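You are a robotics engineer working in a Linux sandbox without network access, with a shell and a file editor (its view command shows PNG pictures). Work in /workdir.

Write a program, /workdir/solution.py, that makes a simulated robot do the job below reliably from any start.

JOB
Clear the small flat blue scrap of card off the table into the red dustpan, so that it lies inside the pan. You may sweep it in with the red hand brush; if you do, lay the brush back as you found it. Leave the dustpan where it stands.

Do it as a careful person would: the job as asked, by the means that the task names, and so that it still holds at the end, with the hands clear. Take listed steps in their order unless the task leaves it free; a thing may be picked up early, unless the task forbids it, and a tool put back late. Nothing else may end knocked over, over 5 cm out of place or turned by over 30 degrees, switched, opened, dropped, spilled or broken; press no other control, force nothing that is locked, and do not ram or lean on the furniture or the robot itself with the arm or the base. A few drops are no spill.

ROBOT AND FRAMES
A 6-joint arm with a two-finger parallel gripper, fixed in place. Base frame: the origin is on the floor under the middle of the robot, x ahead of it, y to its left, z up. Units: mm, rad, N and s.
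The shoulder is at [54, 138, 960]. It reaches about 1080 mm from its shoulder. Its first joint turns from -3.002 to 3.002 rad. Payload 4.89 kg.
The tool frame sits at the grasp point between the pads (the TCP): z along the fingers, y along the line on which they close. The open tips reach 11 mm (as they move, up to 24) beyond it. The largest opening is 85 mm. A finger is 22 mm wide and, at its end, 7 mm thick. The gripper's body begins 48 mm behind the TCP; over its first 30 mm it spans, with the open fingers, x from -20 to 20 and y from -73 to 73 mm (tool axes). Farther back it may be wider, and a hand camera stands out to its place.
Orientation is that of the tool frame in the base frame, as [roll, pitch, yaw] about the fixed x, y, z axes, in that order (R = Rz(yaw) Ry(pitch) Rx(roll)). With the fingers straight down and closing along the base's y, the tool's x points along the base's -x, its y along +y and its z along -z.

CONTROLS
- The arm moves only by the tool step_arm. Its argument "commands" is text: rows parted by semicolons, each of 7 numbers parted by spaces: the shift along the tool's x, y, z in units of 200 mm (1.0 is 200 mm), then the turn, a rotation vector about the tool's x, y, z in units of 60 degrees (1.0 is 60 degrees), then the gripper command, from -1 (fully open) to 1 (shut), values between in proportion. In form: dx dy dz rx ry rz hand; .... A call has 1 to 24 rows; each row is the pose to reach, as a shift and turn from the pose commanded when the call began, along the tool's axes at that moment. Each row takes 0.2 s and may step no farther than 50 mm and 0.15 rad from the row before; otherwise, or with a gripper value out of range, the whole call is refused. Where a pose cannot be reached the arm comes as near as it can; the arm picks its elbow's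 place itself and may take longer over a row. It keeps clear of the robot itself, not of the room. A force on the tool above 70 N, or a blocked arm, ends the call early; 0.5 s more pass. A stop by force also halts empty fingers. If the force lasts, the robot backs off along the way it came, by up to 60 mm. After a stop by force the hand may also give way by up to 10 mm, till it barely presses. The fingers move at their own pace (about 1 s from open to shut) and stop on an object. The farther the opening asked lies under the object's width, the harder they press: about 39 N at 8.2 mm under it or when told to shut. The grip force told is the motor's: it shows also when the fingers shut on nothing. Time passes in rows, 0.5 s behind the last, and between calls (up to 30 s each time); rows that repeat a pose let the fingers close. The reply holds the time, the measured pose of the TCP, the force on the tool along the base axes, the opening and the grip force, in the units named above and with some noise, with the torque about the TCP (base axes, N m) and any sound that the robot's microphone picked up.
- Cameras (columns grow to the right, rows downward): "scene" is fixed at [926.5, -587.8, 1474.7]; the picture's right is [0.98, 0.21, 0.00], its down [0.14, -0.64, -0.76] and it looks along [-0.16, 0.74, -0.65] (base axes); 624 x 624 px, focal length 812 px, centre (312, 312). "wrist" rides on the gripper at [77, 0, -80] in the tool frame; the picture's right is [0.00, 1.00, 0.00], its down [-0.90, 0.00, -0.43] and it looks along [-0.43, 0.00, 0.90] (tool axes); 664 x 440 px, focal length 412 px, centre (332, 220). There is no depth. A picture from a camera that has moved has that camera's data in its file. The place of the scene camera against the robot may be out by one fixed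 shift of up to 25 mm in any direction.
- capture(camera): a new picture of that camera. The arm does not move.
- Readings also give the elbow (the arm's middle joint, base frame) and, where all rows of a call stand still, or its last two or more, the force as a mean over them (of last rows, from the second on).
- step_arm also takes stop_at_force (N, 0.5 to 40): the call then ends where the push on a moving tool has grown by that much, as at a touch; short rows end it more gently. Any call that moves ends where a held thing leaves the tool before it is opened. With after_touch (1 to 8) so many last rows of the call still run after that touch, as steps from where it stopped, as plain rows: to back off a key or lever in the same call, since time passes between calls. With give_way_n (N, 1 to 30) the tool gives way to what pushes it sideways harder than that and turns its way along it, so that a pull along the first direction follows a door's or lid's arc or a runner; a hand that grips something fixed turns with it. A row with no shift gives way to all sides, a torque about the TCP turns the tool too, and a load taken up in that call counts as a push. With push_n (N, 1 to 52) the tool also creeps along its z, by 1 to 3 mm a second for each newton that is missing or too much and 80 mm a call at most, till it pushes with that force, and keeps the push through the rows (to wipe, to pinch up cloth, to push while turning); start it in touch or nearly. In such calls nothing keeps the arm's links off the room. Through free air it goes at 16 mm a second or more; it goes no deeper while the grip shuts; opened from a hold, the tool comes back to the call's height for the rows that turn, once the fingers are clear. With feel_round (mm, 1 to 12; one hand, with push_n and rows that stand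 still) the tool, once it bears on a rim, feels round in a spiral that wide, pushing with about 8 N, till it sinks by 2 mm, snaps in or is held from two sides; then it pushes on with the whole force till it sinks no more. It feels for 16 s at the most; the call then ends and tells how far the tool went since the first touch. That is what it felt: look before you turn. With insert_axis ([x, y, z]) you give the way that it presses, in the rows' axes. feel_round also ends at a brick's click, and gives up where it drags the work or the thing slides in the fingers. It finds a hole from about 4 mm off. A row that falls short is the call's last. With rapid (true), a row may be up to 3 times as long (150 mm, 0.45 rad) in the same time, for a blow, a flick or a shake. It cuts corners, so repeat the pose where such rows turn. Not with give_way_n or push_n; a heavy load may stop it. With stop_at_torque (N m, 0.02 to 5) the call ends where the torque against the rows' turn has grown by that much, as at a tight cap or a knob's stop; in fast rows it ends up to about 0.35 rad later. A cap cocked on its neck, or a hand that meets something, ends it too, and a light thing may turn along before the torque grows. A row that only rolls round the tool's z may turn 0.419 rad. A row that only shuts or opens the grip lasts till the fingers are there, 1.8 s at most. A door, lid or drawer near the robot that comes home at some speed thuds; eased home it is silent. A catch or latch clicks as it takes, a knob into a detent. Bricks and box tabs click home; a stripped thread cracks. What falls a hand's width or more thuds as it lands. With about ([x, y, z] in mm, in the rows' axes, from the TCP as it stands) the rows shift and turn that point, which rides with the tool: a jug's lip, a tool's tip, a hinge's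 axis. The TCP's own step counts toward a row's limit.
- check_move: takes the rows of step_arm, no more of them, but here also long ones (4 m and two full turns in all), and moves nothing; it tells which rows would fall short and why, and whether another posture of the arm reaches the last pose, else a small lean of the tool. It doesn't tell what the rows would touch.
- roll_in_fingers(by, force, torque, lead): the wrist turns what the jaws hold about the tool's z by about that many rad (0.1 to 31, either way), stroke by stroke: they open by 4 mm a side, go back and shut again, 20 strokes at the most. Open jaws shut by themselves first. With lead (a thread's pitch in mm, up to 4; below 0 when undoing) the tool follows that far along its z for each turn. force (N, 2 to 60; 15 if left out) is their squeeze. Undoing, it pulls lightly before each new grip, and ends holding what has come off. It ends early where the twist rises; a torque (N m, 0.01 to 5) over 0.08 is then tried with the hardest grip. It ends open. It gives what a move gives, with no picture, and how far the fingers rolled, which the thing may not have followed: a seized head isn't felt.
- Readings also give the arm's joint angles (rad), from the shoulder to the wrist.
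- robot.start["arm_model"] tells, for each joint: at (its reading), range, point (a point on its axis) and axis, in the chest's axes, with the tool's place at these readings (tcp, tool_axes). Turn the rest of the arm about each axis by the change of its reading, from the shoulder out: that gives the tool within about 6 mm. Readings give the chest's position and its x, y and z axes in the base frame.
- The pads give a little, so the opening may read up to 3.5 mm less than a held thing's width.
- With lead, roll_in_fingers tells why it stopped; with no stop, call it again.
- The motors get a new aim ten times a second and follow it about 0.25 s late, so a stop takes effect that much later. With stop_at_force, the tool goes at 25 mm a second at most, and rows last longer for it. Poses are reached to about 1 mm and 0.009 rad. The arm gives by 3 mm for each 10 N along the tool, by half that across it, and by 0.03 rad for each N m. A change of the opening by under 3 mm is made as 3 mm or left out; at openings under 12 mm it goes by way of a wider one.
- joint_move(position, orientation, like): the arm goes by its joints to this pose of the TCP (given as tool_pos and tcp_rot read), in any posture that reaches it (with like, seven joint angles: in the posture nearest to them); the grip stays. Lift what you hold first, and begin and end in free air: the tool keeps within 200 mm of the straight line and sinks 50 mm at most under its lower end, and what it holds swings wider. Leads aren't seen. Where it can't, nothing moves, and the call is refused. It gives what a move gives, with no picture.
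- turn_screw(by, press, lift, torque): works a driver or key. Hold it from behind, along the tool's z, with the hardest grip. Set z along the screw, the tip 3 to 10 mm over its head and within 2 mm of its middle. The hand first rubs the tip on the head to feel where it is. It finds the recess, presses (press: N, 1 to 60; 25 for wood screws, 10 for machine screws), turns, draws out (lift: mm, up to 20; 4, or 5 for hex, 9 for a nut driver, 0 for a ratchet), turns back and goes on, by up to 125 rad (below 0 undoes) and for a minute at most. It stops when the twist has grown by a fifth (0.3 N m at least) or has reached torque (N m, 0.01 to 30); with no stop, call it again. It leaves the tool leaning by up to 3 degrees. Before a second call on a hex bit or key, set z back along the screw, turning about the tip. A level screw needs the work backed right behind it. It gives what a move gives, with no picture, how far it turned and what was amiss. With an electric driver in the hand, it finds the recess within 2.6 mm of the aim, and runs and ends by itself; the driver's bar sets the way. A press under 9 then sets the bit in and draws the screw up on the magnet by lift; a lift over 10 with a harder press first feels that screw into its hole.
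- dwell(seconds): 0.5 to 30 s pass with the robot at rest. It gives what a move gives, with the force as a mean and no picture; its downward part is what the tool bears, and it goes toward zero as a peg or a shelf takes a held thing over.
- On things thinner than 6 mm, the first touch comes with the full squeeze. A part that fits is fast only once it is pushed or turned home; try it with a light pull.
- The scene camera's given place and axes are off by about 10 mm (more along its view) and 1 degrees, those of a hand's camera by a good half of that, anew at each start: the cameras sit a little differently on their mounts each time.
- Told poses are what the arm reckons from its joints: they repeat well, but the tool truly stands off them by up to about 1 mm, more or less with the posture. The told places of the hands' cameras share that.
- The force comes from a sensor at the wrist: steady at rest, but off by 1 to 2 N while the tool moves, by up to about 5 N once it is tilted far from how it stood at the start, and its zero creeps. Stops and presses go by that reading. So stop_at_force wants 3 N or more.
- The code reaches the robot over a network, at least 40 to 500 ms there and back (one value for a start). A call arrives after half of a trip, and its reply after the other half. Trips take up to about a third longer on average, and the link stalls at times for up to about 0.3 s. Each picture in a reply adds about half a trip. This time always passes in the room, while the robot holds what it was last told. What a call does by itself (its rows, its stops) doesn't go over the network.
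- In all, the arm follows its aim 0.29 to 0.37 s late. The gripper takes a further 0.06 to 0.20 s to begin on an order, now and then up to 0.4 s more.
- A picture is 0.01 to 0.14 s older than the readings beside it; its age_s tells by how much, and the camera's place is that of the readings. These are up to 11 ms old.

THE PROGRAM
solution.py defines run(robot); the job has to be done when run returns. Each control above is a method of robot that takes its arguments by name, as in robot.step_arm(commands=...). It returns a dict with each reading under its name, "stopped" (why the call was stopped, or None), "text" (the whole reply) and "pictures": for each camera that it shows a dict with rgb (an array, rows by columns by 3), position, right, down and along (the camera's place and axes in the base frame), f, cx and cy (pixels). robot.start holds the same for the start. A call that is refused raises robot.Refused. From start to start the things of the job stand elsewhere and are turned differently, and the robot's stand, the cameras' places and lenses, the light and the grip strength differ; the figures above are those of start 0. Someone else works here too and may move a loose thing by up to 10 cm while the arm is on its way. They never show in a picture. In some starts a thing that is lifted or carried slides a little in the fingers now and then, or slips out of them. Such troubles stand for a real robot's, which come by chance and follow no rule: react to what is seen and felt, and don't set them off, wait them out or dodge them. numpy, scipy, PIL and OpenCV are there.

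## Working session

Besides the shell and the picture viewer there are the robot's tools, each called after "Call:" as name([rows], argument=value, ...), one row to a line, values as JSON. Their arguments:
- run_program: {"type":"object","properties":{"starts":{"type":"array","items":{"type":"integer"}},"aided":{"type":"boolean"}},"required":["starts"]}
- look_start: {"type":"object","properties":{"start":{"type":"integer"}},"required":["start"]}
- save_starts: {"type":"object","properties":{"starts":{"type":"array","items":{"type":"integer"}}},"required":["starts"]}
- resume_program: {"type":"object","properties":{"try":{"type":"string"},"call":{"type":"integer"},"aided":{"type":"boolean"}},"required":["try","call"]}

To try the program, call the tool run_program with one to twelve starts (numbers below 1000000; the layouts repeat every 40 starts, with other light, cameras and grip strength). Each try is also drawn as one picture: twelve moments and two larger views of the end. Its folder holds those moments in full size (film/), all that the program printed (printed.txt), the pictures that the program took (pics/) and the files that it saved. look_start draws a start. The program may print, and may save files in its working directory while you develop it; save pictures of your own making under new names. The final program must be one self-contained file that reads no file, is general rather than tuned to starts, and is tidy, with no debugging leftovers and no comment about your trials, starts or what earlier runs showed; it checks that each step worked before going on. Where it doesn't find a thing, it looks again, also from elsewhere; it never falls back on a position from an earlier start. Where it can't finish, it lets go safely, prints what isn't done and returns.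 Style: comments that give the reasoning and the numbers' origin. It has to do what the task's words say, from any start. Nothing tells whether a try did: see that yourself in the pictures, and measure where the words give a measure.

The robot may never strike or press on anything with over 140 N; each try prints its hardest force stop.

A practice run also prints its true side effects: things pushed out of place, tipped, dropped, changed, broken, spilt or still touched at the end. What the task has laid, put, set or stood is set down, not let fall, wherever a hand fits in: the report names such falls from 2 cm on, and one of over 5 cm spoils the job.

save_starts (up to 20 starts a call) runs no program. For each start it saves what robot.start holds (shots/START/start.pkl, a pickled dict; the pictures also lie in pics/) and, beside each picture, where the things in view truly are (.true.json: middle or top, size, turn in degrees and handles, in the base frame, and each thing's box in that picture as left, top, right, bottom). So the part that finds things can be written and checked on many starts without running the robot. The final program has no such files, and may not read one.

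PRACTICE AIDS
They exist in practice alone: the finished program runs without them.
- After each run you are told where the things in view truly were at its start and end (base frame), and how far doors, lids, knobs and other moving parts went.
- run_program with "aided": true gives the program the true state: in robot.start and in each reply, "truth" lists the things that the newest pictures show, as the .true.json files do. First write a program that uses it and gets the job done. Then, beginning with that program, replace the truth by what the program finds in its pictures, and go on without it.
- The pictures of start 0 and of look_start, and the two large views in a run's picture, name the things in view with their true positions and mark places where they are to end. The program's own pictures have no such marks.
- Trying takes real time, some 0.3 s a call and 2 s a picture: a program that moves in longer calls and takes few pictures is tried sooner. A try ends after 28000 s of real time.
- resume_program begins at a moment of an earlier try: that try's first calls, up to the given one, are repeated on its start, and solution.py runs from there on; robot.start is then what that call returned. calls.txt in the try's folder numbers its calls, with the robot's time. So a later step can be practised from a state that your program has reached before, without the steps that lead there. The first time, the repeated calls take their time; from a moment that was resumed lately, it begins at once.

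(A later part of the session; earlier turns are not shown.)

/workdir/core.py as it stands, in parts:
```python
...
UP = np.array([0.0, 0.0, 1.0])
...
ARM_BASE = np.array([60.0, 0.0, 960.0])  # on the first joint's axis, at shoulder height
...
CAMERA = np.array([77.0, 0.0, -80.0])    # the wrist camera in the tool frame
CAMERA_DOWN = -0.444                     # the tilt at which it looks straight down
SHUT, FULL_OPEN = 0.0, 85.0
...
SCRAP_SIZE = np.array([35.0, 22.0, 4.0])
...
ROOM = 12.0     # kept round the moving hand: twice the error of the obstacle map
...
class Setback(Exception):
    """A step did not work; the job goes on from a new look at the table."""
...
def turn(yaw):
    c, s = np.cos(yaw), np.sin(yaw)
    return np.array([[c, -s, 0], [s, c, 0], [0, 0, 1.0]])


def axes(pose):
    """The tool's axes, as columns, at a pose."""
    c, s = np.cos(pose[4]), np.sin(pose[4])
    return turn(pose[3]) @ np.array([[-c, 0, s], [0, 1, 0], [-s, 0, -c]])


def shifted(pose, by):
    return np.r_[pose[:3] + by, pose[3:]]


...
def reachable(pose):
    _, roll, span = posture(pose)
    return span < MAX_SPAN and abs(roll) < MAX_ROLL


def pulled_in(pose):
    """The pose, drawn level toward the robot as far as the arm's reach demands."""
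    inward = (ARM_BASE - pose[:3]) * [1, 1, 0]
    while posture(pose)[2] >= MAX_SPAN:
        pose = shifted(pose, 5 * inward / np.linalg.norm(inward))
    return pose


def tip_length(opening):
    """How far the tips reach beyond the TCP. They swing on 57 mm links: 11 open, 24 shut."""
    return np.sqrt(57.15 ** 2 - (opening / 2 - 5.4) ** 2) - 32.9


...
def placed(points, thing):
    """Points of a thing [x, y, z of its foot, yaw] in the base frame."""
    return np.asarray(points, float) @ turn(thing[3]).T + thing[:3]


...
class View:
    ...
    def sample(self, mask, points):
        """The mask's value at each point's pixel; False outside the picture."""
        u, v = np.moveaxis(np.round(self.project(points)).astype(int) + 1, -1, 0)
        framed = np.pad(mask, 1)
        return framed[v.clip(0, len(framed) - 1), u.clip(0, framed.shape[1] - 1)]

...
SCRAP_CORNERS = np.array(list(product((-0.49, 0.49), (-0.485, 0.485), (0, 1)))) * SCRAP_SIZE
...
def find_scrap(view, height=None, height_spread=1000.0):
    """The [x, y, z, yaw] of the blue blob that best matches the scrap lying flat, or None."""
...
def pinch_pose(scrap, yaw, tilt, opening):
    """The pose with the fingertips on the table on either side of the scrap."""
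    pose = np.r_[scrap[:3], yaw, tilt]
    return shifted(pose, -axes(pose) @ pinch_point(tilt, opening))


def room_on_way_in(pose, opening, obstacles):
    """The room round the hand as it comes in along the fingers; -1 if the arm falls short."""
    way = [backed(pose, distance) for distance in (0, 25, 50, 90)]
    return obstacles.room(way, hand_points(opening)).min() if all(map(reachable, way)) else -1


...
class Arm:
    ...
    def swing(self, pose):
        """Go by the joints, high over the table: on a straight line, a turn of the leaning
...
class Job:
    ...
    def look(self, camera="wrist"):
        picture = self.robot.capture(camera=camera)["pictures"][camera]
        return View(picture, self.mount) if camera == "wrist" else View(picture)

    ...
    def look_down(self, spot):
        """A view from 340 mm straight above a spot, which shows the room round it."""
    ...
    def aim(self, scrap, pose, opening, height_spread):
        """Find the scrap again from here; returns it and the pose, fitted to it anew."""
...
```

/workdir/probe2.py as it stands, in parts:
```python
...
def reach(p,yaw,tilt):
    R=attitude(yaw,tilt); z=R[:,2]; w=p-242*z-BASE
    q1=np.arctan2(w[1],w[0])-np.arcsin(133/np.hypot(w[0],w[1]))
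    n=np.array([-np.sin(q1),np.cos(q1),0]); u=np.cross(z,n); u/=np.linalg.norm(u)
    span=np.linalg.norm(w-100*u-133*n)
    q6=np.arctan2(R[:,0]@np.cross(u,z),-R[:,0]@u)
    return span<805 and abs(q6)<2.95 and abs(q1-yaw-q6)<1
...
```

```bash
cd /workdir && sed -n 430,900p core.py; cat tail.py; cat summ.py
```

```text
        heights[heights < 20] = 0  # shadows and fringes of bristles
        under, top = pan_profile(ground, pan)
        self.heights = np.where(top >= 0, top, heights)

        def distance_to(mask):
            return (ndimage.distance_transform_edt(~mask) - 0.5) * self.CELL

        self.distance = distance_to((levels >= under[..., None])
                                    & (levels < self.heights[..., None]))
        # How high the hand has to pass at each place, keeping two cells to the side.
        self.skyline = ndimage.grey_dilation(
            (self.heights > 0) * (self.heights + np.where(top >= 0, SKIM, ROOM)),
            footprint=np.hypot(*np.mgrid[-2:3, -2:3]) < 2.5)
        self.to_edge = distance_to((table == 0) & (top < 0))
        self.to_things = distance_to((self.heights > 0) | (top >= 0))

    def at(self, field, places):
        index = np.moveaxis((places - self.origin) / self.CELL, -1, 0)[:field.ndim]
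        return ndimage.map_coordinates(field, index, order=1, mode="nearest")

    def nearest(self, spot):
        """The level vector from a spot to the nearest obstacle that the hand could meet."""
        offsets = self.origin[:2] + self.CELL * np.argwhere(self.heights > 30) - spot[:2]
        return np.r_[offsets[np.linalg.norm(offsets, axis=1).argmin()], 0]

    def room(self, poses, points):
        """Per pose, the least distance from these points of the hand to any obstacle."""
        places = carried(points, poses)
        above = np.maximum(places[..., 2] - self.origin[2] - self.HEIGHT, 0)
        return np.hypot(self.at(self.distance, places).clip(0), above).min(axis=1)

    def lift(self, poses, points):
        """Per pose, how far it must rise for these points of the hand to pass over everything."""
        places = carried(points, poses)
        return (self.origin[2] + self.at(self.skyline, places) - places[..., 2]).max(axis=1)


def pinch_pose(scrap, yaw, tilt, opening):
    """The pose with the fingertips on the table on either side of the scrap."""
    pose = np.r_[scrap[:3], yaw, tilt]
    return shifted(pose, -axes(pose) @ pinch_point(tilt, opening))


def room_on_way_in(pose, opening, obstacles):
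    """The room round the hand as it comes in along the fingers; -1 if the arm falls short."""
    way = [backed(pose, distance) for distance in (0, 25, 50, 90)]
    return obstacles.room(way, hand_points(opening)).min() if all(map(reachable, way)) else -1


def plan_pinch(scrap, pan, obstacles, most_tilt, least_room):
    """The best pinch from which the pan can be reached: (pose, width held) or None.

    Upright and across the narrow side is best: leaning fingers hold the thin edge by
    a corner only, on which it can swivel and work loose.
    """
    options = []
    tilts = np.radians(np.arange(-most_tilt, most_tilt + 1, 6))
    for quarter, tilt in product(range(-3, 4), tilts):
        width = SCRAP_SIZE[0 if quarter % 2 else 1]
        yaw = wrapped(scrap[3], np.pi) + quarter * np.pi / 2
        pose = pinch_pose(scrap, yaw, tilt, width + GAP)
        room = room_on_way_in(pose, width + GAP, obstacles)
        if room >= least_room:
            merit = min(room, 2 * ROOM) - 18 * abs(tilt) - 0.4 * width - 0.7 * abs(yaw)
            options.append((merit, pose, width))
    for _, pose, width in sorted(options, key=lambda option: -option[0]):
        if plan_carry(pose, width, pan, obstacles) is not None:
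            return pose, width
    return None


def plan_slide(scrap, obstacles):
    """How to draw the scrap into the open with shut fingers: (pose, shift) or None.

    Pressing on its top needs no room beside it and suits any yaw, so the hand can lean
    away from a neighbour, or toward the robot to reach farther. With the camera uppermost
    it may lean by 36 degrees.
    """
    presses = []
    for yaw, tilt in product(np.radians(np.arange(-195, 196, 15)),
                             np.radians([-36, -30, -24, -12, 0, 12, 24])):
        pose = pinch_pose(scrap, yaw, tilt, SHUT)
        room = room_on_way_in(shifted(pose, SCRAP_SIZE[2] * UP), SHUT, obstacles)
        if room > 0:
            presses.append((min(room, 2 * ROOM) - 8 * abs(tilt) - 0.3 * abs(yaw), room, pose))
    presses.sort(key=lambda press: -press[0])

    def openness(spot):
        """The hand is 70 mm to each side, and upright it reaches 850 mm out."""
        return (min(obstacles.at(obstacles.to_things, spot[None])[0], 100)
                + 0.5 * min(obstacles.at(obstacles.to_edge, spot[None])[0], 45)
                - 0.6 * max(np.hypot(*(spot - ARM_BASE)[:2]) - 850, 0))

    shifts = [turn(bearing) @ [length, 0, 0]
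              for bearing in np.arange(24) * np.pi / 12 for length in (40, 70, 100, 140)]
    shifts.sort(key=lambda shift: 0.12 * np.linalg.norm(shift) - openness(scrap[:3] + shift))
    shares = np.linspace(0, 1, 12)[:, None]
    for shift in shifts:
        track = scrap[:3] + shares * shift
        # The scrap (21 mm to a corner) must stay clear, or at least get no nearer than it is.
        margins = [obstacles.at(field, track) for field in (obstacles.to_things, obstacles.to_edge)]
        if (openness(track[-1]) < openness(track[0]) + 5
                or any(margin.min() < min(margin[0] - 2, 30) for margin in margins)):
            continue
        for _, room, pose in presses[:12]:
            way = [shifted(pose, by + SCRAP_SIZE[2] * UP) for by in shares * shift]
            if (obstacles.room(way, hand_points(SHUT)).min() >= min(room - 1, ROOM)
                    and room_on_way_in(way[-1], SHUT, obstacles) > 0):
                return pose, shift
    return None


def plan_carry(pinch, width, pan, obstacles):
    """Poses from above the pinch to above the pan's floor, or None.

    In case the scrap slips, it stays level, as low as the things below allow, and away from
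    the table's edge. The way is straight, or first lines up with the pan to pass its handle.
    """
    held = pinch_point(pinch[4], width)
    scrap_rim = held + 18 * DIRECTIONS @ axes(pinch)[:2]
    points = np.vstack([hand_points(width), scrap_rim])
    lengthwise = np.r_[turn(pan[3])[:, 0], 0, 0]
    best, least = None, np.inf
    for aside, swing, haste in product((0, -35, 35, -60, 60), (0, -0.5, 0.5, -1, 1, -1.5, 1.5),
                                       (1, 3, 6)):
        end = np.r_[placed([10, aside, 0], pan), pinch[3] + swing, pinch[4]]
        end = shifted(end, -axes(end) @ held)
        end[2] = pinch[2]
        if not reachable(backed(end, 70)) or obstacles.room([end], points)[0] < 1.5 * ROOM:
            continue
        # Sideways shift and turn are done `haste` times as early as the move along the pan.
        ahead = (end - pinch) @ lengthwise * lengthwise
        rest = end - pinch - ahead
        knee = pinch + rest + ahead / haste
        path = np.array(in_steps([pinch, knee, end], 12))
        heights = ndimage.maximum_filter1d(obstacles.lift(path, points).clip(LIFT), 3)
        path[:, 2] += heights
        run = np.linalg.norm(np.diff(path[:, :2], axis=0, prepend=[pinch[:2]]), axis=1)
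        brink = np.maximum(1 - obstacles.at(obstacles.to_edge, path[:, :3]) / 60, 0)
        too_high = heights > PAN_WALL + SKIM + 1
        cost = run @ (heights * (1 + 2 * brink + 5 * too_high)) + 15 * abs(aside) + 400 * abs(swing)
        if cost < least and all(map(reachable, path)):
            best, least = path, cost
    return best


# ------------------------------------------------------------------ the arm

class Arm:
    """Moves to absolute poses and keeps the newest readings."""

    def __init__(self, robot):
        self.robot = robot
        self.reading = robot.start
        self.opening = FULL_OPEN

    def measured(self):
        return (np.array(self.reading["tool_pos"], float),
                Rotation.from_euler("xyz", self.reading["tcp_rot"]).as_matrix())

    def pose(self):
        place, tool = self.measured()
        joints = self.reading["joint angles"]
        rough = joints[0] - joints[-1]  # tells which way round the hand has been turned
        yaw = rough + wrapped(np.arctan2(-tool[0, 1], tool[1, 1]) - rough, 2 * np.pi)
        return np.r_[place, yaw, np.arctan2(-tool[2, 0], -tool[2, 2])]

    def holding(self):
        """The jaws stop at the opening asked, so they press only on something between them."""
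        return self.reading["grasp_force"] > 3 and self.reading["grip_width"] > 12

    def _step(self, rows, **options):
        grip = 1 - 2 * self.opening / FULL_OPEN
        text = ";".join(" ".join(f"{value:.5f}" for value in (*row, grip)) for row in rows)
        self.reading = self.robot.step_arm(commands=text, **options)
        return self.reading["stopped"]

    def grip(self, opening):
        self.opening = opening
        self._step([np.zeros(6)])

    def follow(self, path, stride=30.0, **options):
        """Go through these poses in straight lines. Returns why it stopped early, or None."""
        steps = in_steps([self.pose(), *path], stride)[1:]
        for first in range(0, len(steps), 24):
            place, tool = self.measured()
            rows = [np.r_[(step[:3] - place) @ tool / 200,
                          Rotation.from_matrix(tool.T @ axes(step)).as_rotvec() / (np.pi / 3)]
                    for step in steps[first:first + 24]]
            stopped = self._step(rows, **options)
            if stopped:
                return stopped
        return None

    def move(self, *path, **options):
        stopped = self.follow(path, **options)
        if stopped or np.linalg.norm((self.pose() - path[-1])[:3]) > 6:
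            raise Setback(f"a move did not arrive ({stopped})")

    def touch_down(self, depth):
        """Sink by at most `depth`, in short rows for a gentle stop. True if it touched."""
        target = shifted(self.pose(), -depth * UP)
        return bool(self.follow([target], stride=1.5, stop_at_force=TOUCH))

    def swing(self, pose):
        """Go by the joints, high over the table: on a straight line, a turn of the leaning
        hand would pass out of reach."""
        like = list(self.robot.start["joint angles"])
        like[0], like[-1], _ = map(float, posture(pose))
        self.reading = self.robot.joint_move(
            position=pose[:3].tolist(), like=like,
            orientation=Rotation.from_matrix(axes(pose)).as_euler("xyz").tolist())
        if np.linalg.norm((self.pose() - pose)[:3]) > 10:
            raise Setback(f"the arm did not arrive ({self.reading['stopped']})")


# ------------------------------------------------------------------ the job

class Job:
    def __init__(self, robot):
        self.robot = robot
        self.arm = Arm(robot)
        self.mount = np.zeros(6)
        self.fingers = None    # their mask in the wrist picture, once it is calibrated
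        self.scene = None      # the scene picture from the time of the last survey
        self.low = False       # whether the hand is down among the things
        self.slides = 0

    def look(self, camera="wrist"):
        picture = self.robot.capture(camera=camera)["pictures"][camera]
        return View(picture, self.mount) if camera == "wrist" else View(picture)

    def look_out(self, bearing):
        """A wide view of the table: hand upright, as far out as it gets at this height."""
        self.arm.swing(np.r_[ARM_BASE + turn(bearing) @ [740, 0, 220], bearing, 0])
        return self.look()

    def look_down(self, spot):
        """A view from 340 mm straight above a spot, which shows the room round it."""
        def view_pose(yaw):
            pose = np.r_[spot[:3] + 340 * UP, yaw, CAMERA_DOWN]
            pose = shifted(pose, -axes(pose) @ CAMERA)
            near = pulled_in(pose)
            return np.linalg.norm(near - pose) + 10 * abs(yaw - self.arm.pose()[3]), near

        options = [view_pose(yaw) for yaw in np.radians(np.arange(-180, 181, 15))]
        self.arm.swing(min((o for o in options if reachable(o[1])), key=lambda o: o[0])[1])
        return self.look()

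    def search(self):
        """Look along the table, ever more widely, till scrap and pan have both been seen."""
        views = []
        side = np.sign(self.arm.pose()[1]) or 1
        for bearings in ((15, 0, -15), (-35, 35), (55, -55)):
            views += [self.look_out(side * np.radians(bearing)) for bearing in bearings]
            if self.fingers is None:
                calibration = calibrate(views, *self.arm.measured())
                if calibration is None:
                    continue
                self.mount, self.fingers = calibration
                for view in views:
                    view.correct(self.mount)
            scrap = next((found for found in map(find_scrap, views) if found is not None), None)
            if scrap is None:
                scrap = self.search_hidden(views)
            pan = None if scrap is None else find_pan(views, self.fingers, scrap[2])
            if pan is not None:
                return views, scrap, pan
        raise Setback("the scrap and the dustpan were not both found")

    def search_hidden(self, views):
        """Brush and pan may hide the scrap from the robot's side: look down from above, first
        where the scene camera shows it, then along the far end of the arm's reach."""
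        hint = find_scrap(self.look("scene"))
        spots = [] if hint is None else [hint]
        spots += [ARM_BASE + turn(bearing) @ [1000, 0, -100] for bearing in (0.4, 0, -0.4)]
        for spot in spots:
            views.append(self.look_down(spot))
            scrap = find_scrap(views[-1])
            if scrap is not None:
                return scrap
        return None

    def survey(self):
        """Where scrap and pan are now, and the views that show it."""
        self.scene = self.look("scene")
        views, rough, pan = self.search()
        views.append(self.look_down(np.r_[rough[:2], pan[2]]))
        scrap = find_scrap(views[-1], pan[2], 3)  # the pan tells the table's height to 3 mm
        if scrap is None:
            raise Setback("the scrap is no longer where it was seen")
        return views, scrap, pan

    def map_obstacles(self, views, scrap, pan):
        """Seen from one side only, a neighbour seems to tower over the scrap: if there is one
        within the hand's span, look from beyond it as well."""
        obstacles = Obstacles(views, self.fingers, scrap, pan)
        toward = obstacles.nearest(scrap)
        distance = np.linalg.norm(toward)
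        if distance > 130:
            return obstacles
        beyond = scrap[:3] + toward * (1 + 90 / max(distance, 1))
        return Obstacles(views + [self.look_down(beyond)], self.fingers, scrap, pan)

    def check_unmoved(self):
        """Someone may shift the pan or the brush. The fixed camera then shows red where wood
        was, or the reverse; the arm passing in front is neither colour."""
        now = self.look("scene")
        changed = (now.red & self.scene.wood) | (now.wood & self.scene.red)
        if opened(changed, 7).sum() > 250:  # a shift of 2 cm makes several times that
            raise Setback("the dustpan or the brush has been moved")

    def aim(self, scrap, pose, opening, height_spread):
        """Find the scrap again from here; returns it and the pose, fitted to it anew."""
        seen = find_scrap(self.look(), scrap[2], height_spread)
        if seen is None:
            raise Setback("the scrap is not in front of the fingers")
        twist = wrapped(seen[3] - scrap[3], np.pi)
        if np.linalg.norm((seen - scrap)[:2]) > 12 or abs(twist) > 0.2:
            raise Setback("the scrap has been moved")
        return seen, pinch_pose(seen, pose[3] + twist, pose[4], opening)

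    def approach(self, scrap, pose, opening, last_look):
        """Come in along the fingers, aiming twice on the way; the nearer, the better."""
        # A joint move may sink by 50 mm, so it ends well above everything.
        self.arm.swing(pulled_in(backed(pose, 200)))
        self.arm.grip(opening)
        self.low = True
        self.arm.move(backed(pose, 90))
        scrap, pose = self.aim(scrap, pose, opening, 3)
        self.check_unmoved()
        self.arm.move(backed(pose, last_look), stride=15)
        return self.aim(scrap, pose, opening, 3)

    def slide(self, scrap, pose, shift):
        """Press on the scrap and draw it along. The next survey shows whether it followed."""
        arm = self.arm
        # From nearer than this, the shut fingers would hide the scrap.
        scrap, pose = self.approach(scrap, pose, SHUT, last_look=60)
        arm.move(backed(pose, 25), shifted(pose, 14 * UP), stride=8, stop_at_force=2 * TOUCH)
        if not arm.touch_down(20):
            raise Setback("the fingers did not meet the scrap")
        self.slides += 1
        # The tips grip the card little better than the table does: it follows only slowly.
        pressed = shifted(arm.pose(), -PRESS * UP)
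        arm.follow([pressed, shifted(pressed, shift)], stride=4, stop_at_force=30)

    def pick(self, scrap, pinch, width):
        """Pinch the scrap. Returns the hand's pose then, and the table's height as felt."""
        arm, opening = self.arm, width + GAP
        scrap, pinch = self.approach(scrap, pinch, opening, last_look=35)

        # The edge to be gripped is 4 mm high, so the table's height is felt, not estimated.
        arm.move(shifted(pinch, 12 * UP), stride=8, stop_at_force=2 * TOUCH)
        for _ in range(3):
            if not arm.touch_down(22):
                raise Setback("the fingers did not meet the table")
            scrap[2] += arm.pose()[2] - pinch[2]
            scrap, pinch = self.aim(scrap, pinch, opening, 0.7)
            along, across, _ = (pinch - arm.pose())[:3] @ turn(pinch[3])
            if abs(along) < 4 and abs(across) < 3 and abs(pinch[3] - arm.pose()[3]) < 0.08:
                break
            arm.move(shifted(arm.pose(), 8 * UP), shifted(pinch, 8 * UP), stride=5)
        else:
            raise Setback("the fingers did not come down beside the scrap")

        # The tips reach farther as they shut: rise by that much and a little more.
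        arm.move(shifted(arm.pose(), (tip_length(width) - tip_length(opening) + 0.7) * UP))
        arm.grip(width - SQUEEZE)
        if arm.reading["grasp_force"] < 10:
            arm.grip(width - SQUEEZE - 3)  # the jaws' least step
        if not arm.holding() or abs(arm.reading["grip_width"] - width) > 3:
            raise Setback("the pinch missed")
        return arm.pose(), scrap[2]

    def carry(self, path, pan):
        """Lift and follow the path, with a look at the pan before the hand gets to it."""
        near_pan = np.linalg.norm(path[:, :2] - pan[:2], axis=1) < 250  # short of its handle
        entry = max(int(near_pan.argmax()), 1)
        for leg, stride in ((path[:1], 6), (path[1:entry], 15), (path[entry:], 15)):
            if len(leg):
                self.arm.move(*leg, stride=stride)
                if not self.arm.holding():
                    raise Setback("the scrap slipped out")
                self.check_unmoved()

    def set_down(self):
        """Lower the scrap till it bears, then open just enough to free it."""
        arm = self.arm
        if not any(arm.touch_down(33) or not arm.holding() for _ in range(4)):
            raise Setback("nothing was felt under the scrap")
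        arm.move(shifted(arm.pose(), 0.5 * UP))
        arm.grip(arm.opening + GAP)

    def withdraw(self):
        """Set down what is held, back out along the fingers and open them above everything."""
        arm = self.arm
        if not self.low:
            return
        if arm.holding():
            self.set_down()
        start = shifted(arm.pose(), 8 * UP)  # first up and off the scrap
        way = [start, *(pulled_in(backed(start, distance)) for distance in (60, 130, 200))]
        if arm.follow(way):  # lifting off a pressed scrap ends the call, as if it had dropped
            arm.move(*(pose for pose in way if pose[2] > arm.pose()[2] - 1))
        self.low = False
        arm.grip(FULL_OPEN)

    def scrap_lies_in(self, pan):
        """Judge scrap and pan in one new picture from above."""
        view = self.look_down(pan)
        pan = find_pan([view], self.fingers, pan[2])
        if pan is None:
            return False
        scrap = find_scrap(view, pan[2] + PAN_FLOOR, 3)
        return scrap is not None and in_pan(scrap, pan)

    def attempt(self):
        """One round from a new survey. True if the scrap is then seen inside the pan."""
        views, scrap, pan = self.survey()
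        if in_pan(scrap, pan):
            return True
        obstacles = self.map_obstacles(views, scrap, pan)
        pinch = plan_pinch(scrap, pan, obstacles, most_tilt=0, least_room=10)
        if pinch is None:
            # Beyond 24 degrees the camera would near the table.
            pinch = plan_pinch(scrap, pan, obstacles, most_tilt=24, least_room=4)
            # That leaning pinch is for when sliding doesn't help, or would drag the pan along.
            on_pan = pan_profile(scrap[:3], pan)[1] == 0
            slide = None if on_pan or (pinch and self.slides > 3) else plan_slide(scrap, obstacles)
            if slide is not None:
                print("Drawing the scrap into the open first.")
                self.slide(scrap, *slide)
                return False
        if pinch is None:
            raise Setback("there is no room for the hand at the scrap")
        pose, table = self.pick(scrap, *pinch)
        obstacles.origin[2] = pan[2] = table
        path = plan_carry(pose, pinch[1], pan, obstacles)
        if path is None:
            raise Setback("there is no clear way to the pan")
        self.carry(path, pan)
        self.withdraw()
        return self.scrap_lies_in(pan)


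def run(robot):
    job = Job(robot)
    for _ in range(ATTEMPTS):
        try:
            job.withdraw()
            if job.attempt():
                print("Done: the scrap lies inside the dustpan.")
                return
        except (Setback, robot.Refused) as reason:
            print(f"Setback: {reason}.")
    try:
        job.withdraw()
    except (Setback, robot.Refused) as reason:
        print(f"The hand could not be drawn back: {reason}.")
    print("Not done: the scrap could not be put into the dustpan.")


# DEV
import pickle as _pk
def _log(*a):
    with open('log.txt','a') as f, np.printoptions(precision=1,suppress=True,linewidth=200): print(*a,file=f)
def _wrap(cls,name,fn):
    old=getattr(cls,name)
    def new(self,*a,**k):
        r=old(self,*a,**k); fn(self,a,r); return r
    setattr(cls,name,new)
_d=lambda p: np.r_[p[:3],np.degrees(p[3:])]
_wrap(Job,'survey',lambda s,a,r:_log('t',s.arm.reading['time_s'],'scrap',_d(r[1]),'pan',_d(r[2]),'mount',s.mount[:3]))
_n=[0]
_oi=Obstacles.__init__
def _init(s,views,fingers,scrap,pan):
    _oi(s,views,fingers,scrap,pan); _n[0]+=1
    _pk.dump(([(v.told_place,v.place,v.axes) for v in views],fingers,scrap.copy(),pan.copy()),open('obst%d.pkl'%_n[0],'wb'))
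Obstacles.__init__=_init
_op=plan_pinch
def plan_pinch(scrap,pan,ob,**k):
    r=_op(scrap,pan,ob,**k); _log(' pinch',r and (np.degrees(r[0][3:]),int(r[1]),'room %.0f'%room_on_way_in(r[0],r[1]+GAP,ob))); return r
_os=plan_slide
def plan_slide(scrap,ob):
    r=_os(scrap,ob); _log(' slide',r and (np.degrees(r[0][3:]),r[1],'room %.0f'%room_on_way_in(shifted(r[0],4*UP),SHUT,ob))); return r
_wrap(Job,'slide',lambda s,a,r:_log(' slid',_d(s.arm.pose()),s.arm.reading['force']))
_wrap(Job,'aim',lambda s,a,r:_log('  aim',_d(r[0]),'off',_d(r[1]-s.arm.pose())))
_wrap(Job,'pick',lambda s,a,r:_log(' picked t',s.arm.reading['time_s'],_d(r[0]),s.arm.reading['grip_width'],s.arm.reading['grasp_force'],s.arm.reading['force']))
_oc=Job.carry
def _carry(s,path,pan):
    _log(' carry to',_d(path[-1]),'lift max %.0f'%(path[:,2].max()-s.arm.pose()[2])); return _oc(s,path,pan)
Job.carry=_carry
_wrap(Job,'set_down',lambda s,a,r:_log(' set t',s.arm.reading['time_s'],_d(s.arm.pose())))
_wrap(Arm,'grip',lambda s,a,r:_log('  grip',a,s.reading['grip_width'],s.reading['grasp_force']))
_wrap(Arm,'follow',lambda s,a,r:(s.opening<SCRAP_SIZE[0] and s.opening>10) and _log('  held',s.reading['time_s'],s.reading['grip_width'],s.reading['grasp_force'],r and r[:45]))
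import sys,glob,re
for d in sorted(glob.glob(f'runs/{sys.argv[1]}_start*')):
    out=[]
    for l in open(d+'/log.txt'):
        l=re.sub(r'np.float64|array','',l.strip()); n=re.findall(r'-?\d+\.?\d*',l)
        if l.startswith('t '): out.append('| S(%.0f,%.0f,%.0f)'%tuple(map(float,n[1:4])))
        elif l.startswith('pinch ('): out.append('pinch y%.0f t%.0f w%.0f r%.0f'%tuple(map(float,n)))
        elif l.startswith('slide ('): n=list(map(float,n)); out.append('slide y%.0f t%.0f d(%.0f,%.0f) r%.0f'%(*n[:4],n[5]))
        elif l.startswith('slide None'): out.append('NOSLIDE')
        elif l.startswith('slid '): out.append('Fz%s'%n[-1])
        elif l.startswith('picked'): out.append('grip %s/%sN'%(n[6],n[7]))
        elif l.startswith('carry'): out.append('lift%s'%n[-1])
        elif l.startswith('set'): out.append('set')
        elif 'left the to' in l: out.append('SLIP')
    print(d[14:],' '.join(out))
```

```bash
cd /workdir && cat core.py tail.py > solution.py && python -c "import ast;ast.parse(open('solution.py').read())" && ls runs | tail -5
```

```text
015_start66
015_start88
015_start98
016_start14
016_start44
```

Call:
run_program(starts=[124,128,134,138,146,164,174,178])

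```text
start 124: the program ran to its end; ended at 59 s after 35 calls; force stops 0; side effects: none; picture: runs/017_start124/film.png
truly, at the start (base frame, mm): mosquito mat middle [802.0, 207.0, 862.0], turned -24.0 degrees; dustpan top [892.0, -32.0, 865.0], turned -85.0 degrees; dustpan middle [889.0, 5.0, 892.0], turned -85.0 degrees
truly, at the end (base frame, mm): mosquito mat middle [857.0, -46.0, 866.0], turned -109.0 degrees; dustpan top [892.0, -32.0, 865.0], turned -85.0 degrees; dustpan middle [889.0, 5.0, 892.0], turned -85.0 degrees; bread basket middle [1135.0, -70.0, 897.0], turned -90.0 degrees; slice of bread middle [1133.0, -14.0, 873.0]; egg middle [1120.0, 144.0, 885.0], turned 1.0 degrees; slice of bread middle [1132.0, -127.0, 873.0]; egg middle [1120.0, 190.0, 885.0], turned 1.0 degrees; egg tray middle [1120.0, 190.0, 871.0], turned -90.0 degrees; egg middle [1120.0, 236.0, 885.0], turned -1.0 degrees
truly, parts that move: nutcracker lever turns from -100 (shut) to 6 (open) degrees: -100 at the start, -100 to -100 on the way, -100 at the end
Done: the scrap lies inside the dustpan.

start 128: the program ran to its end; ended at 127 s after 61 calls; force stops 0; side effects: none; picture: runs/017_start128/film.png
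truly, at the start (base frame, mm): mosquito mat middle [856.0, 381.0, 862.0], turned -124.0 degrees; dustpan top [890.0, -166.0, 865.0], turned -93.0 degrees; dustpan middle [892.0, -128.0, 892.0], turned -93.0 degrees
truly, at the end (base frame, mm): mosquito mat middle [833.0, -171.0, 866.0], turned 179.0 degrees; dustpan top [890.0, -166.0, 865.0], turned -93.0 degrees; dustpan middle [892.0, -128.0, 892.0], turned -93.0 degrees; bread basket middle [1135.0, -120.0, 897.0], turned -90.0 degrees; nutcracker lever middle [1120.0, -356.0, 1070.0], turned to -100.0 degrees (shut -100.0, open 6.0); slice of bread middle [1132.0, -177.0, 873.0]; slice of bread middle [1133.0, -64.0, 873.0]; egg middle [1120.0, 94.0, 885.0], turned 1.0 degrees; egg middle [1120.0, 140.0, 885.0], turned 1.0 degrees; egg tray middle [1120.0, 140.0, 871.0], turned -90.0 degrees; egg middle [1120.0, 186.0, 885.0], turned -1.0 degrees
truly, parts that move: nutcracker lever turns from -100 (shut) to 6 (open) degrees: -100 at the start, -100 to -100 on the way, -100 at the end
Drawing the scrap into the open first.
Done: the scrap lies inside the dustpan.

start 134: the program ran to its end; ended at 55 s after 37 calls; force stops 0; side effects: none; picture: runs/017_start134/film.png
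truly, at the start (base frame, mm): mosquito mat middle [760.0, 206.0, 862.0], turned -133.0 degrees; dustpan top [831.0, -167.0, 865.0], turned -86.0 degrees
truly, at the end (base frame, mm): mosquito mat middle [771.0, -185.0, 866.0], turned 169.0 degrees; dustpan top [831.0, -167.0, 865.0], turned -86.0 degrees; dustpan middle [828.0, -129.0, 892.0], turned -86.0 degrees; bread basket middle [1085.0, -170.0, 897.0], turned -90.0 degrees; slice of bread middle [1083.0, -114.0, 873.0]; slice of bread middle [1082.0, -227.0, 873.0]; egg middle [1070.0, 44.0, 885.0], turned 1.0 degrees; egg middle [1070.0, 90.0, 885.0], turned 1.0 degrees; egg tray middle [1070.0, 90.0, 871.0], turned -90.0 degrees; egg middle [1070.0, 136.0, 885.0], turned -1.0 degrees
truly, parts that move: nutcracker lever turns from -100 (shut) to 6 (open) degrees: -100 at the start, -100 to -100 on the way, -100 at the end
Done: the scrap lies inside the dustpan.

start 138: the program ran to its end; ended at 104 s after 64 calls; force stops 0; side effects: none; picture: runs/017_start138/film.png
truly, at the start (base frame, mm): mosquito mat middle [797.0, 60.0, 862.0], turned 86.0 degrees; dustpan top [884.0, -186.0, 865.0], turned -88.0 degrees
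truly, at the end (base frame, mm): mosquito mat middle [850.0, -199.0, 866.0], turned 87.0 degrees; dustpan top [884.0, -186.0, 865.0], turned -88.0 degrees; dustpan middle [883.0, -148.0, 892.0], turned -88.0 degrees; bread basket middle [1135.0, -170.0, 897.0], turned -90.0 degrees; slice of bread middle [1133.0, -114.0, 873.0]; slice of bread middle [1132.0, -227.0, 873.0]; egg middle [1120.0, 44.0, 885.0], turned 1.0 degrees; egg tray middle [1120.0, 90.0, 871.0], turned -90.0 degrees
Setback: a move did not arrive (stopped in row 10: the held thing left the tool; the commanded pose is now the measured one).
Done: the scrap lies inside the dustpan.

start 146: the program ran to its end; ended at 125 s after 84 calls; force stops 0; side effects: none; picture: runs/017_start146/film.png
truly, at the start (base frame, mm): mosquito mat middle [936.0, 289.0, 862.0], turned -171.0 degrees; dustpan top [924.0, -51.0, 865.0], turned -91.0 degrees
truly, at the end (base frame, mm): mosquito mat middle [861.0, -58.0, 866.0], turned 166.0 degrees; dustpan top [924.0, -51.0, 865.0], turned -91.0 degrees; dustpan middle [925.0, -13.0, 892.0], turned -91.0 degrees; bread basket middle [1185.0, -70.0, 897.0], turned -90.0 degrees; slice of bread middle [1182.0, -127.0, 873.0]; slice of bread middle [1183.0, -14.0, 873.0]; egg middle [1170.0, 144.0, 885.0], turned 1.0 degrees; egg middle [1170.0, 190.0, 885.0], turned 1.0 degrees; egg tray middle [1170.0, 190.0, 871.0], turned -90.0 degrees
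Drawing the scrap into the open first.
Drawing the scrap into the open first.
Done: the scrap lies inside the dustpan.

start 164: the program ran to its end; ended at 126 s after 119 calls; force stops 0; side effects: none; picture: runs/017_start164/film.png
truly, at the start (base frame, mm): mosquito mat middle [802.0, 207.0, 862.0], turned -24.0 degrees; dustpan top [892.0, -32.0, 865.0], turned -85.0 degrees
truly, at the end (base frame, mm): mosquito mat middle [863.0, 147.0, 862.0], turned -24.0 degrees; dustpan top [892.0, -32.0, 865.0], turned -85.0 degrees; dustpan middle [889.0, 5.0, 892.0], turned -85.0 degrees; egg middle [1120.0, 144.0, 885.0], turned 1.0 degrees; egg middle [1120.0, 190.0, 885.0], turned 1.0 degrees; egg tray middle [1120.0, 190.0, 871.0], turned -90.0 degrees; egg middle [1120.0, 236.0, 885.0], turned -1.0 degrees; slice of bread middle [1133.0, -14.0, 873.0]; bread basket middle [1135.0, -70.0, 897.0], turned -90.0 degrees; blue mug middle [1103.0, 336.0, 906.0], turned -130.0 degrees; slice of bread middle [1132.0, -127.0, 873.0]
truly, parts that move: nutcracker lever turns from -100 (shut) to 6 (open) degrees: -100 at the start, -100 to -100 on the way, -100 at the end; toaster browning dial turns from 0 (shut) to 250 (open) degrees: 100 at the start, 100 to 100 on the way, 100 at the end
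Setback: the scrap has been moved.
Setback: the scrap is no longer where it was seen.
Setback: the scrap is no longer where it was seen.
Setback: the scrap is no longer where it was seen.
Setback: the scrap is no longer where it was seen.
Setback: the scrap is no longer where it was seen.
Setback: the scrap is no longer where it was seen.
Setback: the scrap is no longer where it was seen.
Setback: the scrap is no longer where it was seen.
Setback: the scrap is no longer where it was seen.
Setback: the scrap is no longer where it was seen.
Setback: the scrap is no longer where it was seen.
Not done: the scrap could not be put into the dustpan.

start 174: the program ran to its end; ended at 81 s after 57 calls; force stops 0; side effects: none; picture: runs/017_start174/film.png
truly, at the start (base frame, mm): mosquito mat middle [760.0, 206.0, 862.0], turned -133.0 degrees; dustpan top [831.0, -167.0, 865.0], turned -87.0 degrees
truly, at the end (base frame, mm): mosquito mat middle [889.0, -175.0, 866.0], turned -136.0 degrees; dustpan top [831.0, -167.0, 865.0], turned -87.0 degrees; dustpan middle [828.0, -129.0, 892.0], turned -87.0 degrees; bread basket middle [1085.0, -170.0, 897.0], turned -90.0 degrees; slice of bread middle [1083.0, -114.0, 873.0]; slice of bread middle [1082.0, -227.0, 873.0]; egg middle [1070.0, 44.0, 885.0], turned 1.0 degrees; egg middle [1070.0, 90.0, 885.0], turned 1.0 degrees; egg tray middle [1070.0, 90.0, 871.0], turned -90.0 degrees; egg middle [1070.0, 136.0, 885.0], turned -1.0 degrees
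truly, parts that move: nutcracker lever turns from -100 (shut) to 6 (open) degrees: -100 at the start, -100 to -100 on the way, -100 at the end
Setback: the scrap has been moved.
Done: the scrap lies inside the dustpan.

start 178: the program ran to its end; ended at 68 s after 54 calls; force stops 0; side effects: none; picture: runs/017_start178/film.png
truly, at the start (base frame, mm): mosquito mat middle [797.0, 60.0, 862.0], turned 86.0 degrees; dustpan top [884.0, -186.0, 865.0], turned -88.0 degrees
truly, at the end (base frame, mm): mosquito mat middle [846.0, -198.0, 866.0], turned 90.0 degrees; dustpan top [884.0, -186.0, 865.0], turned -88.0 degrees; dustpan middle [883.0, -148.0, 892.0], turned -88.0 degrees; bread basket middle [1135.0, -170.0, 897.0], turned -90.0 degrees; slice of bread middle [1132.0, -227.0, 873.0]
Setback: the scrap has been moved.
Done: the scrap lies inside the dustpan.
```

```bash
cd /workdir && python summ.py 017; cat runs/017_start164/log.txt; head -40 runs/017_start164/calls.txt | cut -c1-160; ls runs/017_start164/pics | head -50
```

```text
124 | S(799,207,860) pinch y156 t0 w22 r29 grip 21.9/17.4N lift52 set
128 | S(858,381,859) pinch y-32 t24 w35 r7 slide y-150 t-36 d(-36,-135) r24 Fz14.1 | S(821,247,860) pinch y55 t0 w22 r51 grip 22.0/21.4N lift51 set
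134 | S(758,204,864) pinch y48 t0 w22 r55 grip 22.0/16.7N lift52 set
138 | S(798,58,858) pinch y-5 t0 w35 r23 grip 34.8/17.0N lift52 SLIP | S(818,-32,862) pinch y-4 t0 w35 r13 grip 34.8/16.9N lift52 set
146 | S(941,292,855) pinch y8 t12 w22 r23 slide y-15 t12 d(-68,-18) r24 Fz5.3 | S(963,196,856) pinch y14 t12 w22 r8 slide y120 t-36 d(-87,50) r18 Fz14.2 | S(872,247,856) pinch y13 t0 w22 r31 grip 21.8/17.8N lift50 set
164 | S(805,206,860) pinch y154 t0 w22 r29
174 | S(758,204,861) pinch y48 t0 w22 r53 | S(764,145,862) pinch y43 t0 w22 r45 grip 21.8/19.1N lift51 set
178 | S(796,58,862) pinch y-4 t0 w35 r21 | S(803,-26,861) pinch y-179 t0 w35 r18 grip 34.7/17.5N lift52 set
t 7.3 scrap [804.7 206.5 860.4 154.1] pan [890.5 -34.4 859.5 275.1] mount [-2.7 -0.5 -0.1]
 pinch (array([154.1,   0. ]), 22, 'room 29')
  grip (np.float64(36.0),) 35.6 0.0
  aim [803.6 209.1 860.3 156.6] off [ -1.5   2.8 -90.4   2.4   0. ]
  grip (85.0,) 85.3 0.1
1 0.1 s capture
2 2.1 s joint_move
3 2.2 s capture
4 3.4 s joint_move
5 3.5 s capture
6 4.8 s joint_move
7 4.8 s capture
8 7.3 s joint_move
9 7.4 s capture
10 9.8 s joint_move
11 9.9 s capture
12 11.7 s joint_move
13 13.4 s step_arm
14 14.9 s step_arm
15 14.9 s capture
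16 15.1 s capture
17 16.7 s step_arm
18 16.8 s capture
19 19.3 s step_arm
20 21.0 s step_arm
21 21.1 s capture
22 24.8 s joint_move
23 24.9 s capture
24 26.1 s joint_move
25 26.2 s capture
26 27.6 s joint_move
27 27.7 s capture
28 30.6 s joint_move
29 30.7 s capture
30 30.9 s capture
31 33.6 s joint_move
32 33.7 s capture
33 35.8 s joint_move
34 35.9 s capture
35 37.1 s joint_move
36 37.2 s capture
37 41.0 s joint_move
38 41.1 s capture
39 41.2 s capture
40 44.0 s joint_move
000_scene.json
000_scene.png
000_wrist.json
000_wrist.png
001_scene.json
001_scene.png
003_wrist.json
003_wrist.png
005_wrist.json
005_wrist.png
007_wrist.json
007_wrist.png
010_wrist.json
010_wrist.png
012_wrist.json
012_wrist.png
017_wrist.json
017_wrist.png
018_scene.json
018_scene.png
020_wrist.json
020_wrist.png
024_scene.json
024_scene.png
026_wrist.json
026_wrist.png
029_wrist.json
029_wrist.png
031_wrist.json
031_wrist.png
033_wrist.json
033_wrist.png
034_scene.json
034_scene.png
036_wrist.json
036_wrist.png
038_wrist.json
038_wrist.png
041_wrist.json
041_wrist.png
044_wrist.json
044_wrist.png
045_scene.json
045_scene.png
047_wrist.json
047_wrist.png
049_wrist.json
049_wrist.png
052_wrist.json
052_wrist.png
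```

View /workdir/runs/017_start164/film.png

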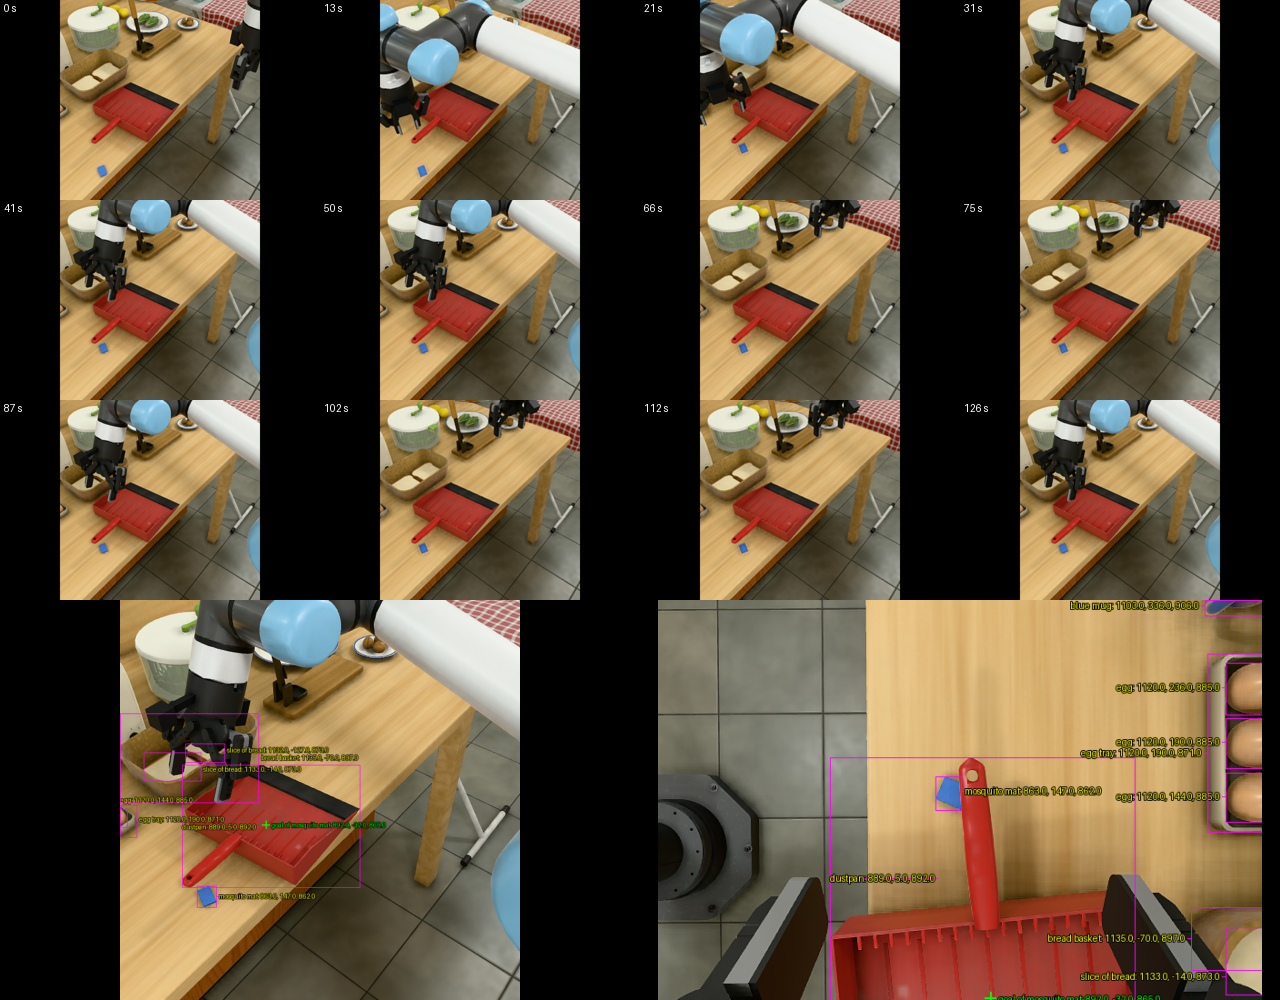

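```bash
cd /workdir && cp core.py core_v3.py && python - <<'EOF'
s=open('core.py').read()
def rep(a,b,n=1):
    global s
    assert s.count(a)==n,(a,s.count(a))
    s=s.replace(a,b)

# views from the side
rep('''def tip_length(opening):''','''def viewing_pose(spot, yaw, slant):
    """The camera 340 mm over the table, aimed at a spot at this slant from the vertical.

    From there it shows the room round the spot, and the hand is above the tallest things.
    """
    pose = np.r_[spot[:3] + turn(yaw) @ [-340 * np.tan(slant), 0, 340], yaw, CAMERA_DOWN + slant]
    return shifted(pose, -axes(pose) @ CAMERA)


def tip_length(opening):''')
rep('''        """A view from 340 mm straight above a spot, which shows the room round it."""
        def view_pose(yaw):
            pose = np.r_[spot[:3] + 340 * UP, yaw, CAMERA_DOWN]
            pose = shifted(pose, -axes(pose) @ CAMERA)
            near = pulled_in(pose)
            return np.linalg.norm(near - pose) + 10 * abs(yaw - self.arm.pose()[3]), near

        options = [view_pose(yaw) for yaw in np.radians(np.arange(-180, 181, 15))]
        self.arm.swing(min((o for o in options if reachable(o[1])), key=lambda o: o[0])[1])
        return self.look()
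''','''        """A view from as nearly straight above a spot as the arm's reach allows."""
        def cost(pose):
            return np.linalg.norm(pulled_in(pose) - pose) + 10 * abs(pose[3] - self.arm.pose()[3])

        poses = [viewing_pose(spot, yaw, 0) for yaw in np.radians(np.arange(-180, 181, 15))]
        self.arm.swing(next(filter(reachable, map(pulled_in, sorted(poses, key=cost)))))
        return self.look()

    def look_round(self, spots):
        """Views of these spots from above, then at 45 degrees, which reach under a handle."""
        yield from map(self.look_down, spots)
        for yaw, spot in product((0, 1, -1, 2, -2), spots):
            pose = pulled_in(viewing_pose(spot, yaw, np.pi / 4))
            if reachable(pose):
                self.arm.swing(pose)
                yield self.look()
''')
rep('''        """Brush and pan may hide the scrap from the robot's side: look down from above, first
        where the scene camera shows it, then along the far end of the arm's reach."""
        hint = find_scrap(self.look("scene"))
        spots = [] if hint is None else [hint]
        spots += [ARM_BASE + turn(bearing) @ [1000, 0, -100] for bearing in (0.4, 0, -0.4)]
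        for spot in spots:
            views.append(self.look_down(spot))
            scrap = find_scrap(views[-1])
            if scrap is not None:
''','''        """Brush and pan may hide the scrap from the robot's side: look from elsewhere, first
        where the scene camera shows it, then along the far end of the arm's reach."""
        hint = find_scrap(self.look("scene"))
        spots = [] if hint is None else [hint]
        spots += [ARM_BASE + turn(bearing) @ [950, 0, -100] for bearing in (0.4, 0, -0.4)]
        for view in self.look_round(spots):
            views.append(view)
            scrap = find_scrap(view)
            if scrap is not None:
''')
rep('''        views.append(self.look_down(np.r_[rough[:2], pan[2]]))
        scrap = find_scrap(views[-1], pan[2], 3)  # the pan tells the table's height to 3 mm
        if scrap is None:
            raise Setback("the scrap is no longer where it was seen")
        return views, scrap, pan
''','''        for view in self.look_round([np.r_[rough[:2], pan[2]]]):
            views.append(view)
            scrap = find_scrap(view, pan[2], 3)  # the pan tells the table's height to 3 mm
            if scrap is not None:
                return views, scrap, pan
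        raise Setback("the scrap is no longer where it was seen")
''')
rep('''    def aim(self, scrap, pose, opening, height_spread):
        """Find the scrap again from here; returns it and the pose, fitted to it anew."""
        seen = find_scrap(self.look(), scrap[2], height_spread)
        if seen is None:
            raise Setback("the scrap is not in front of the fingers")
''','''    def aim(self, scrap, pose, height_spread):
        """Find the scrap again from here; returns it and the pose, moved along with it."""
        view = self.look()
        seen = find_scrap(view, scrap[2], height_spread)
        if seen is None:
            if view.sample(view.blue, placed(0.6 * SCRAP_CORNERS, scrap)).any():
                return scrap, pose  # still there, but partly hidden: the last fit stands
            raise Setback("the scrap is not in front of the fingers")
''')
rep('''        return seen, pinch_pose(seen, pose[3] + twist, pose[4], opening)
''','''        place = seen[:3] + turn(twist) @ (pose[:3] - scrap[:3])
        return seen, np.r_[place, pose[3] + twist, pose[4]]
''')
rep('self.aim(scrap, pose, opening, 3)','self.aim(scrap, pose, 3)',2)
rep('''            scrap[2] += arm.pose()[2] - pinch[2]
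            scrap, pinch = self.aim(scrap, pinch, opening, 0.7)
''','''            higher = (arm.pose()[2] - pinch[2]) * UP
            scrap, pinch = self.aim(shifted(scrap, higher), shifted(pinch, higher), 0.7)
''')
rep('''    it may lean by 36 degrees.
    """
    presses = []
    for yaw, tilt in product(np.radians(np.arange(-195, 196, 15)),
                             np.radians([-36, -30, -24, -12, 0, 12, 24])):
        pose = pinch_pose(scrap, yaw, tilt, SHUT)
        room = room_on_way_in(shifted(pose, SCRAP_SIZE[2] * UP), SHUT, obstacles)
        if room > 0:
            presses.append((min(room, 2 * ROOM) - 8 * abs(tilt) - 0.3 * abs(yaw), room, pose))
''','''    it may lean by 36 degrees. A press on the middle holds best; one 8 mm nearer to the hand
    is still on the scrap, and serves where the rest of it lies under something.
    """
    presses = []
    for yaw, tilt, nearer in product(np.radians(np.arange(-195, 196, 15)),
                                     np.radians([-36, -30, -24, -12, 0, 12, 24]), (0, 8)):
        spot = shifted(scrap, turn(yaw) @ [-nearer * np.sign(tilt), 0, 0])
        pose = pinch_pose(spot, yaw, tilt, SHUT)
        room = room_on_way_in(shifted(pose, SCRAP_SIZE[2] * UP), SHUT, obstacles)
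        if room > 0:
            merit = min(room, 2 * ROOM) - 8 * abs(tilt) - 0.3 * abs(yaw) - nearer * room / ROOM
            presses.append((merit, room, pose))
''')
open('core.py','w').write(s)
EOF
cat core.py tail.py > solution.py; awk 'length>100' core.py; sed -n 17,22p runs/017_start164/calls.txt
```

```text
17 16.7 s step_arm
18 16.8 s capture
19 19.3 s step_arm
20 21.0 s step_arm
21 21.1 s capture
22 24.8 s joint_move
```

Call:
resume_program(try="017_start164", call=20)

```text
start 164: the program ran to its end; ended at 202 s after 130 calls; force stops 0; side effects: none; picture: runs/018_start164/film.png
truly, at the start (base frame, mm): mosquito mat middle [802.0, 207.0, 862.0], turned -24.0 degrees; dustpan top [892.0, -32.0, 865.0], turned -85.0 degrees
truly, at the end (base frame, mm): mosquito mat middle [833.0, -50.0, 866.0], turned 5.0 degrees; dustpan top [892.0, -32.0, 865.0], turned -85.0 degrees; dustpan middle [889.0, 5.0, 892.0], turned -85.0 degrees; bread basket middle [1135.0, -70.0, 897.0], turned -90.0 degrees; slice of bread middle [1133.0, -14.0, 873.0]; egg middle [1120.0, 144.0, 885.0], turned 1.0 degrees; slice of bread middle [1132.0, -127.0, 873.0]; egg middle [1120.0, 190.0, 885.0], turned 1.0 degrees; egg tray middle [1120.0, 190.0, 871.0], turned -90.0 degrees; nutcracker lever middle [1120.0, -306.0, 1070.0], turned to -100.0 degrees (shut -100.0, open 6.0); toaster browning dial middle [1262.0, -20.0, 898.0], turned to 100.0 degrees (shut 0.0, open 250.0)
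truly, parts that move: nutcracker lever turns from -100 (shut) to 6 (open) degrees: -100 at the start, -100 to -100 on the way, -100 at the end; toaster browning dial turns from 0 (shut) to 250 (open) degrees: 100 at the start, 100 to 100 on the way, 100 at the end
Setback: there is no room for the hand at the scrap.
Setback: there is no room for the hand at the scrap.
Drawing the scrap into the open first.
Drawing the scrap into the open first.
Setback: the dustpan or the brush has been moved.
Drawing the scrap into the open first.
Done: the scrap lies inside the dustpan.
```

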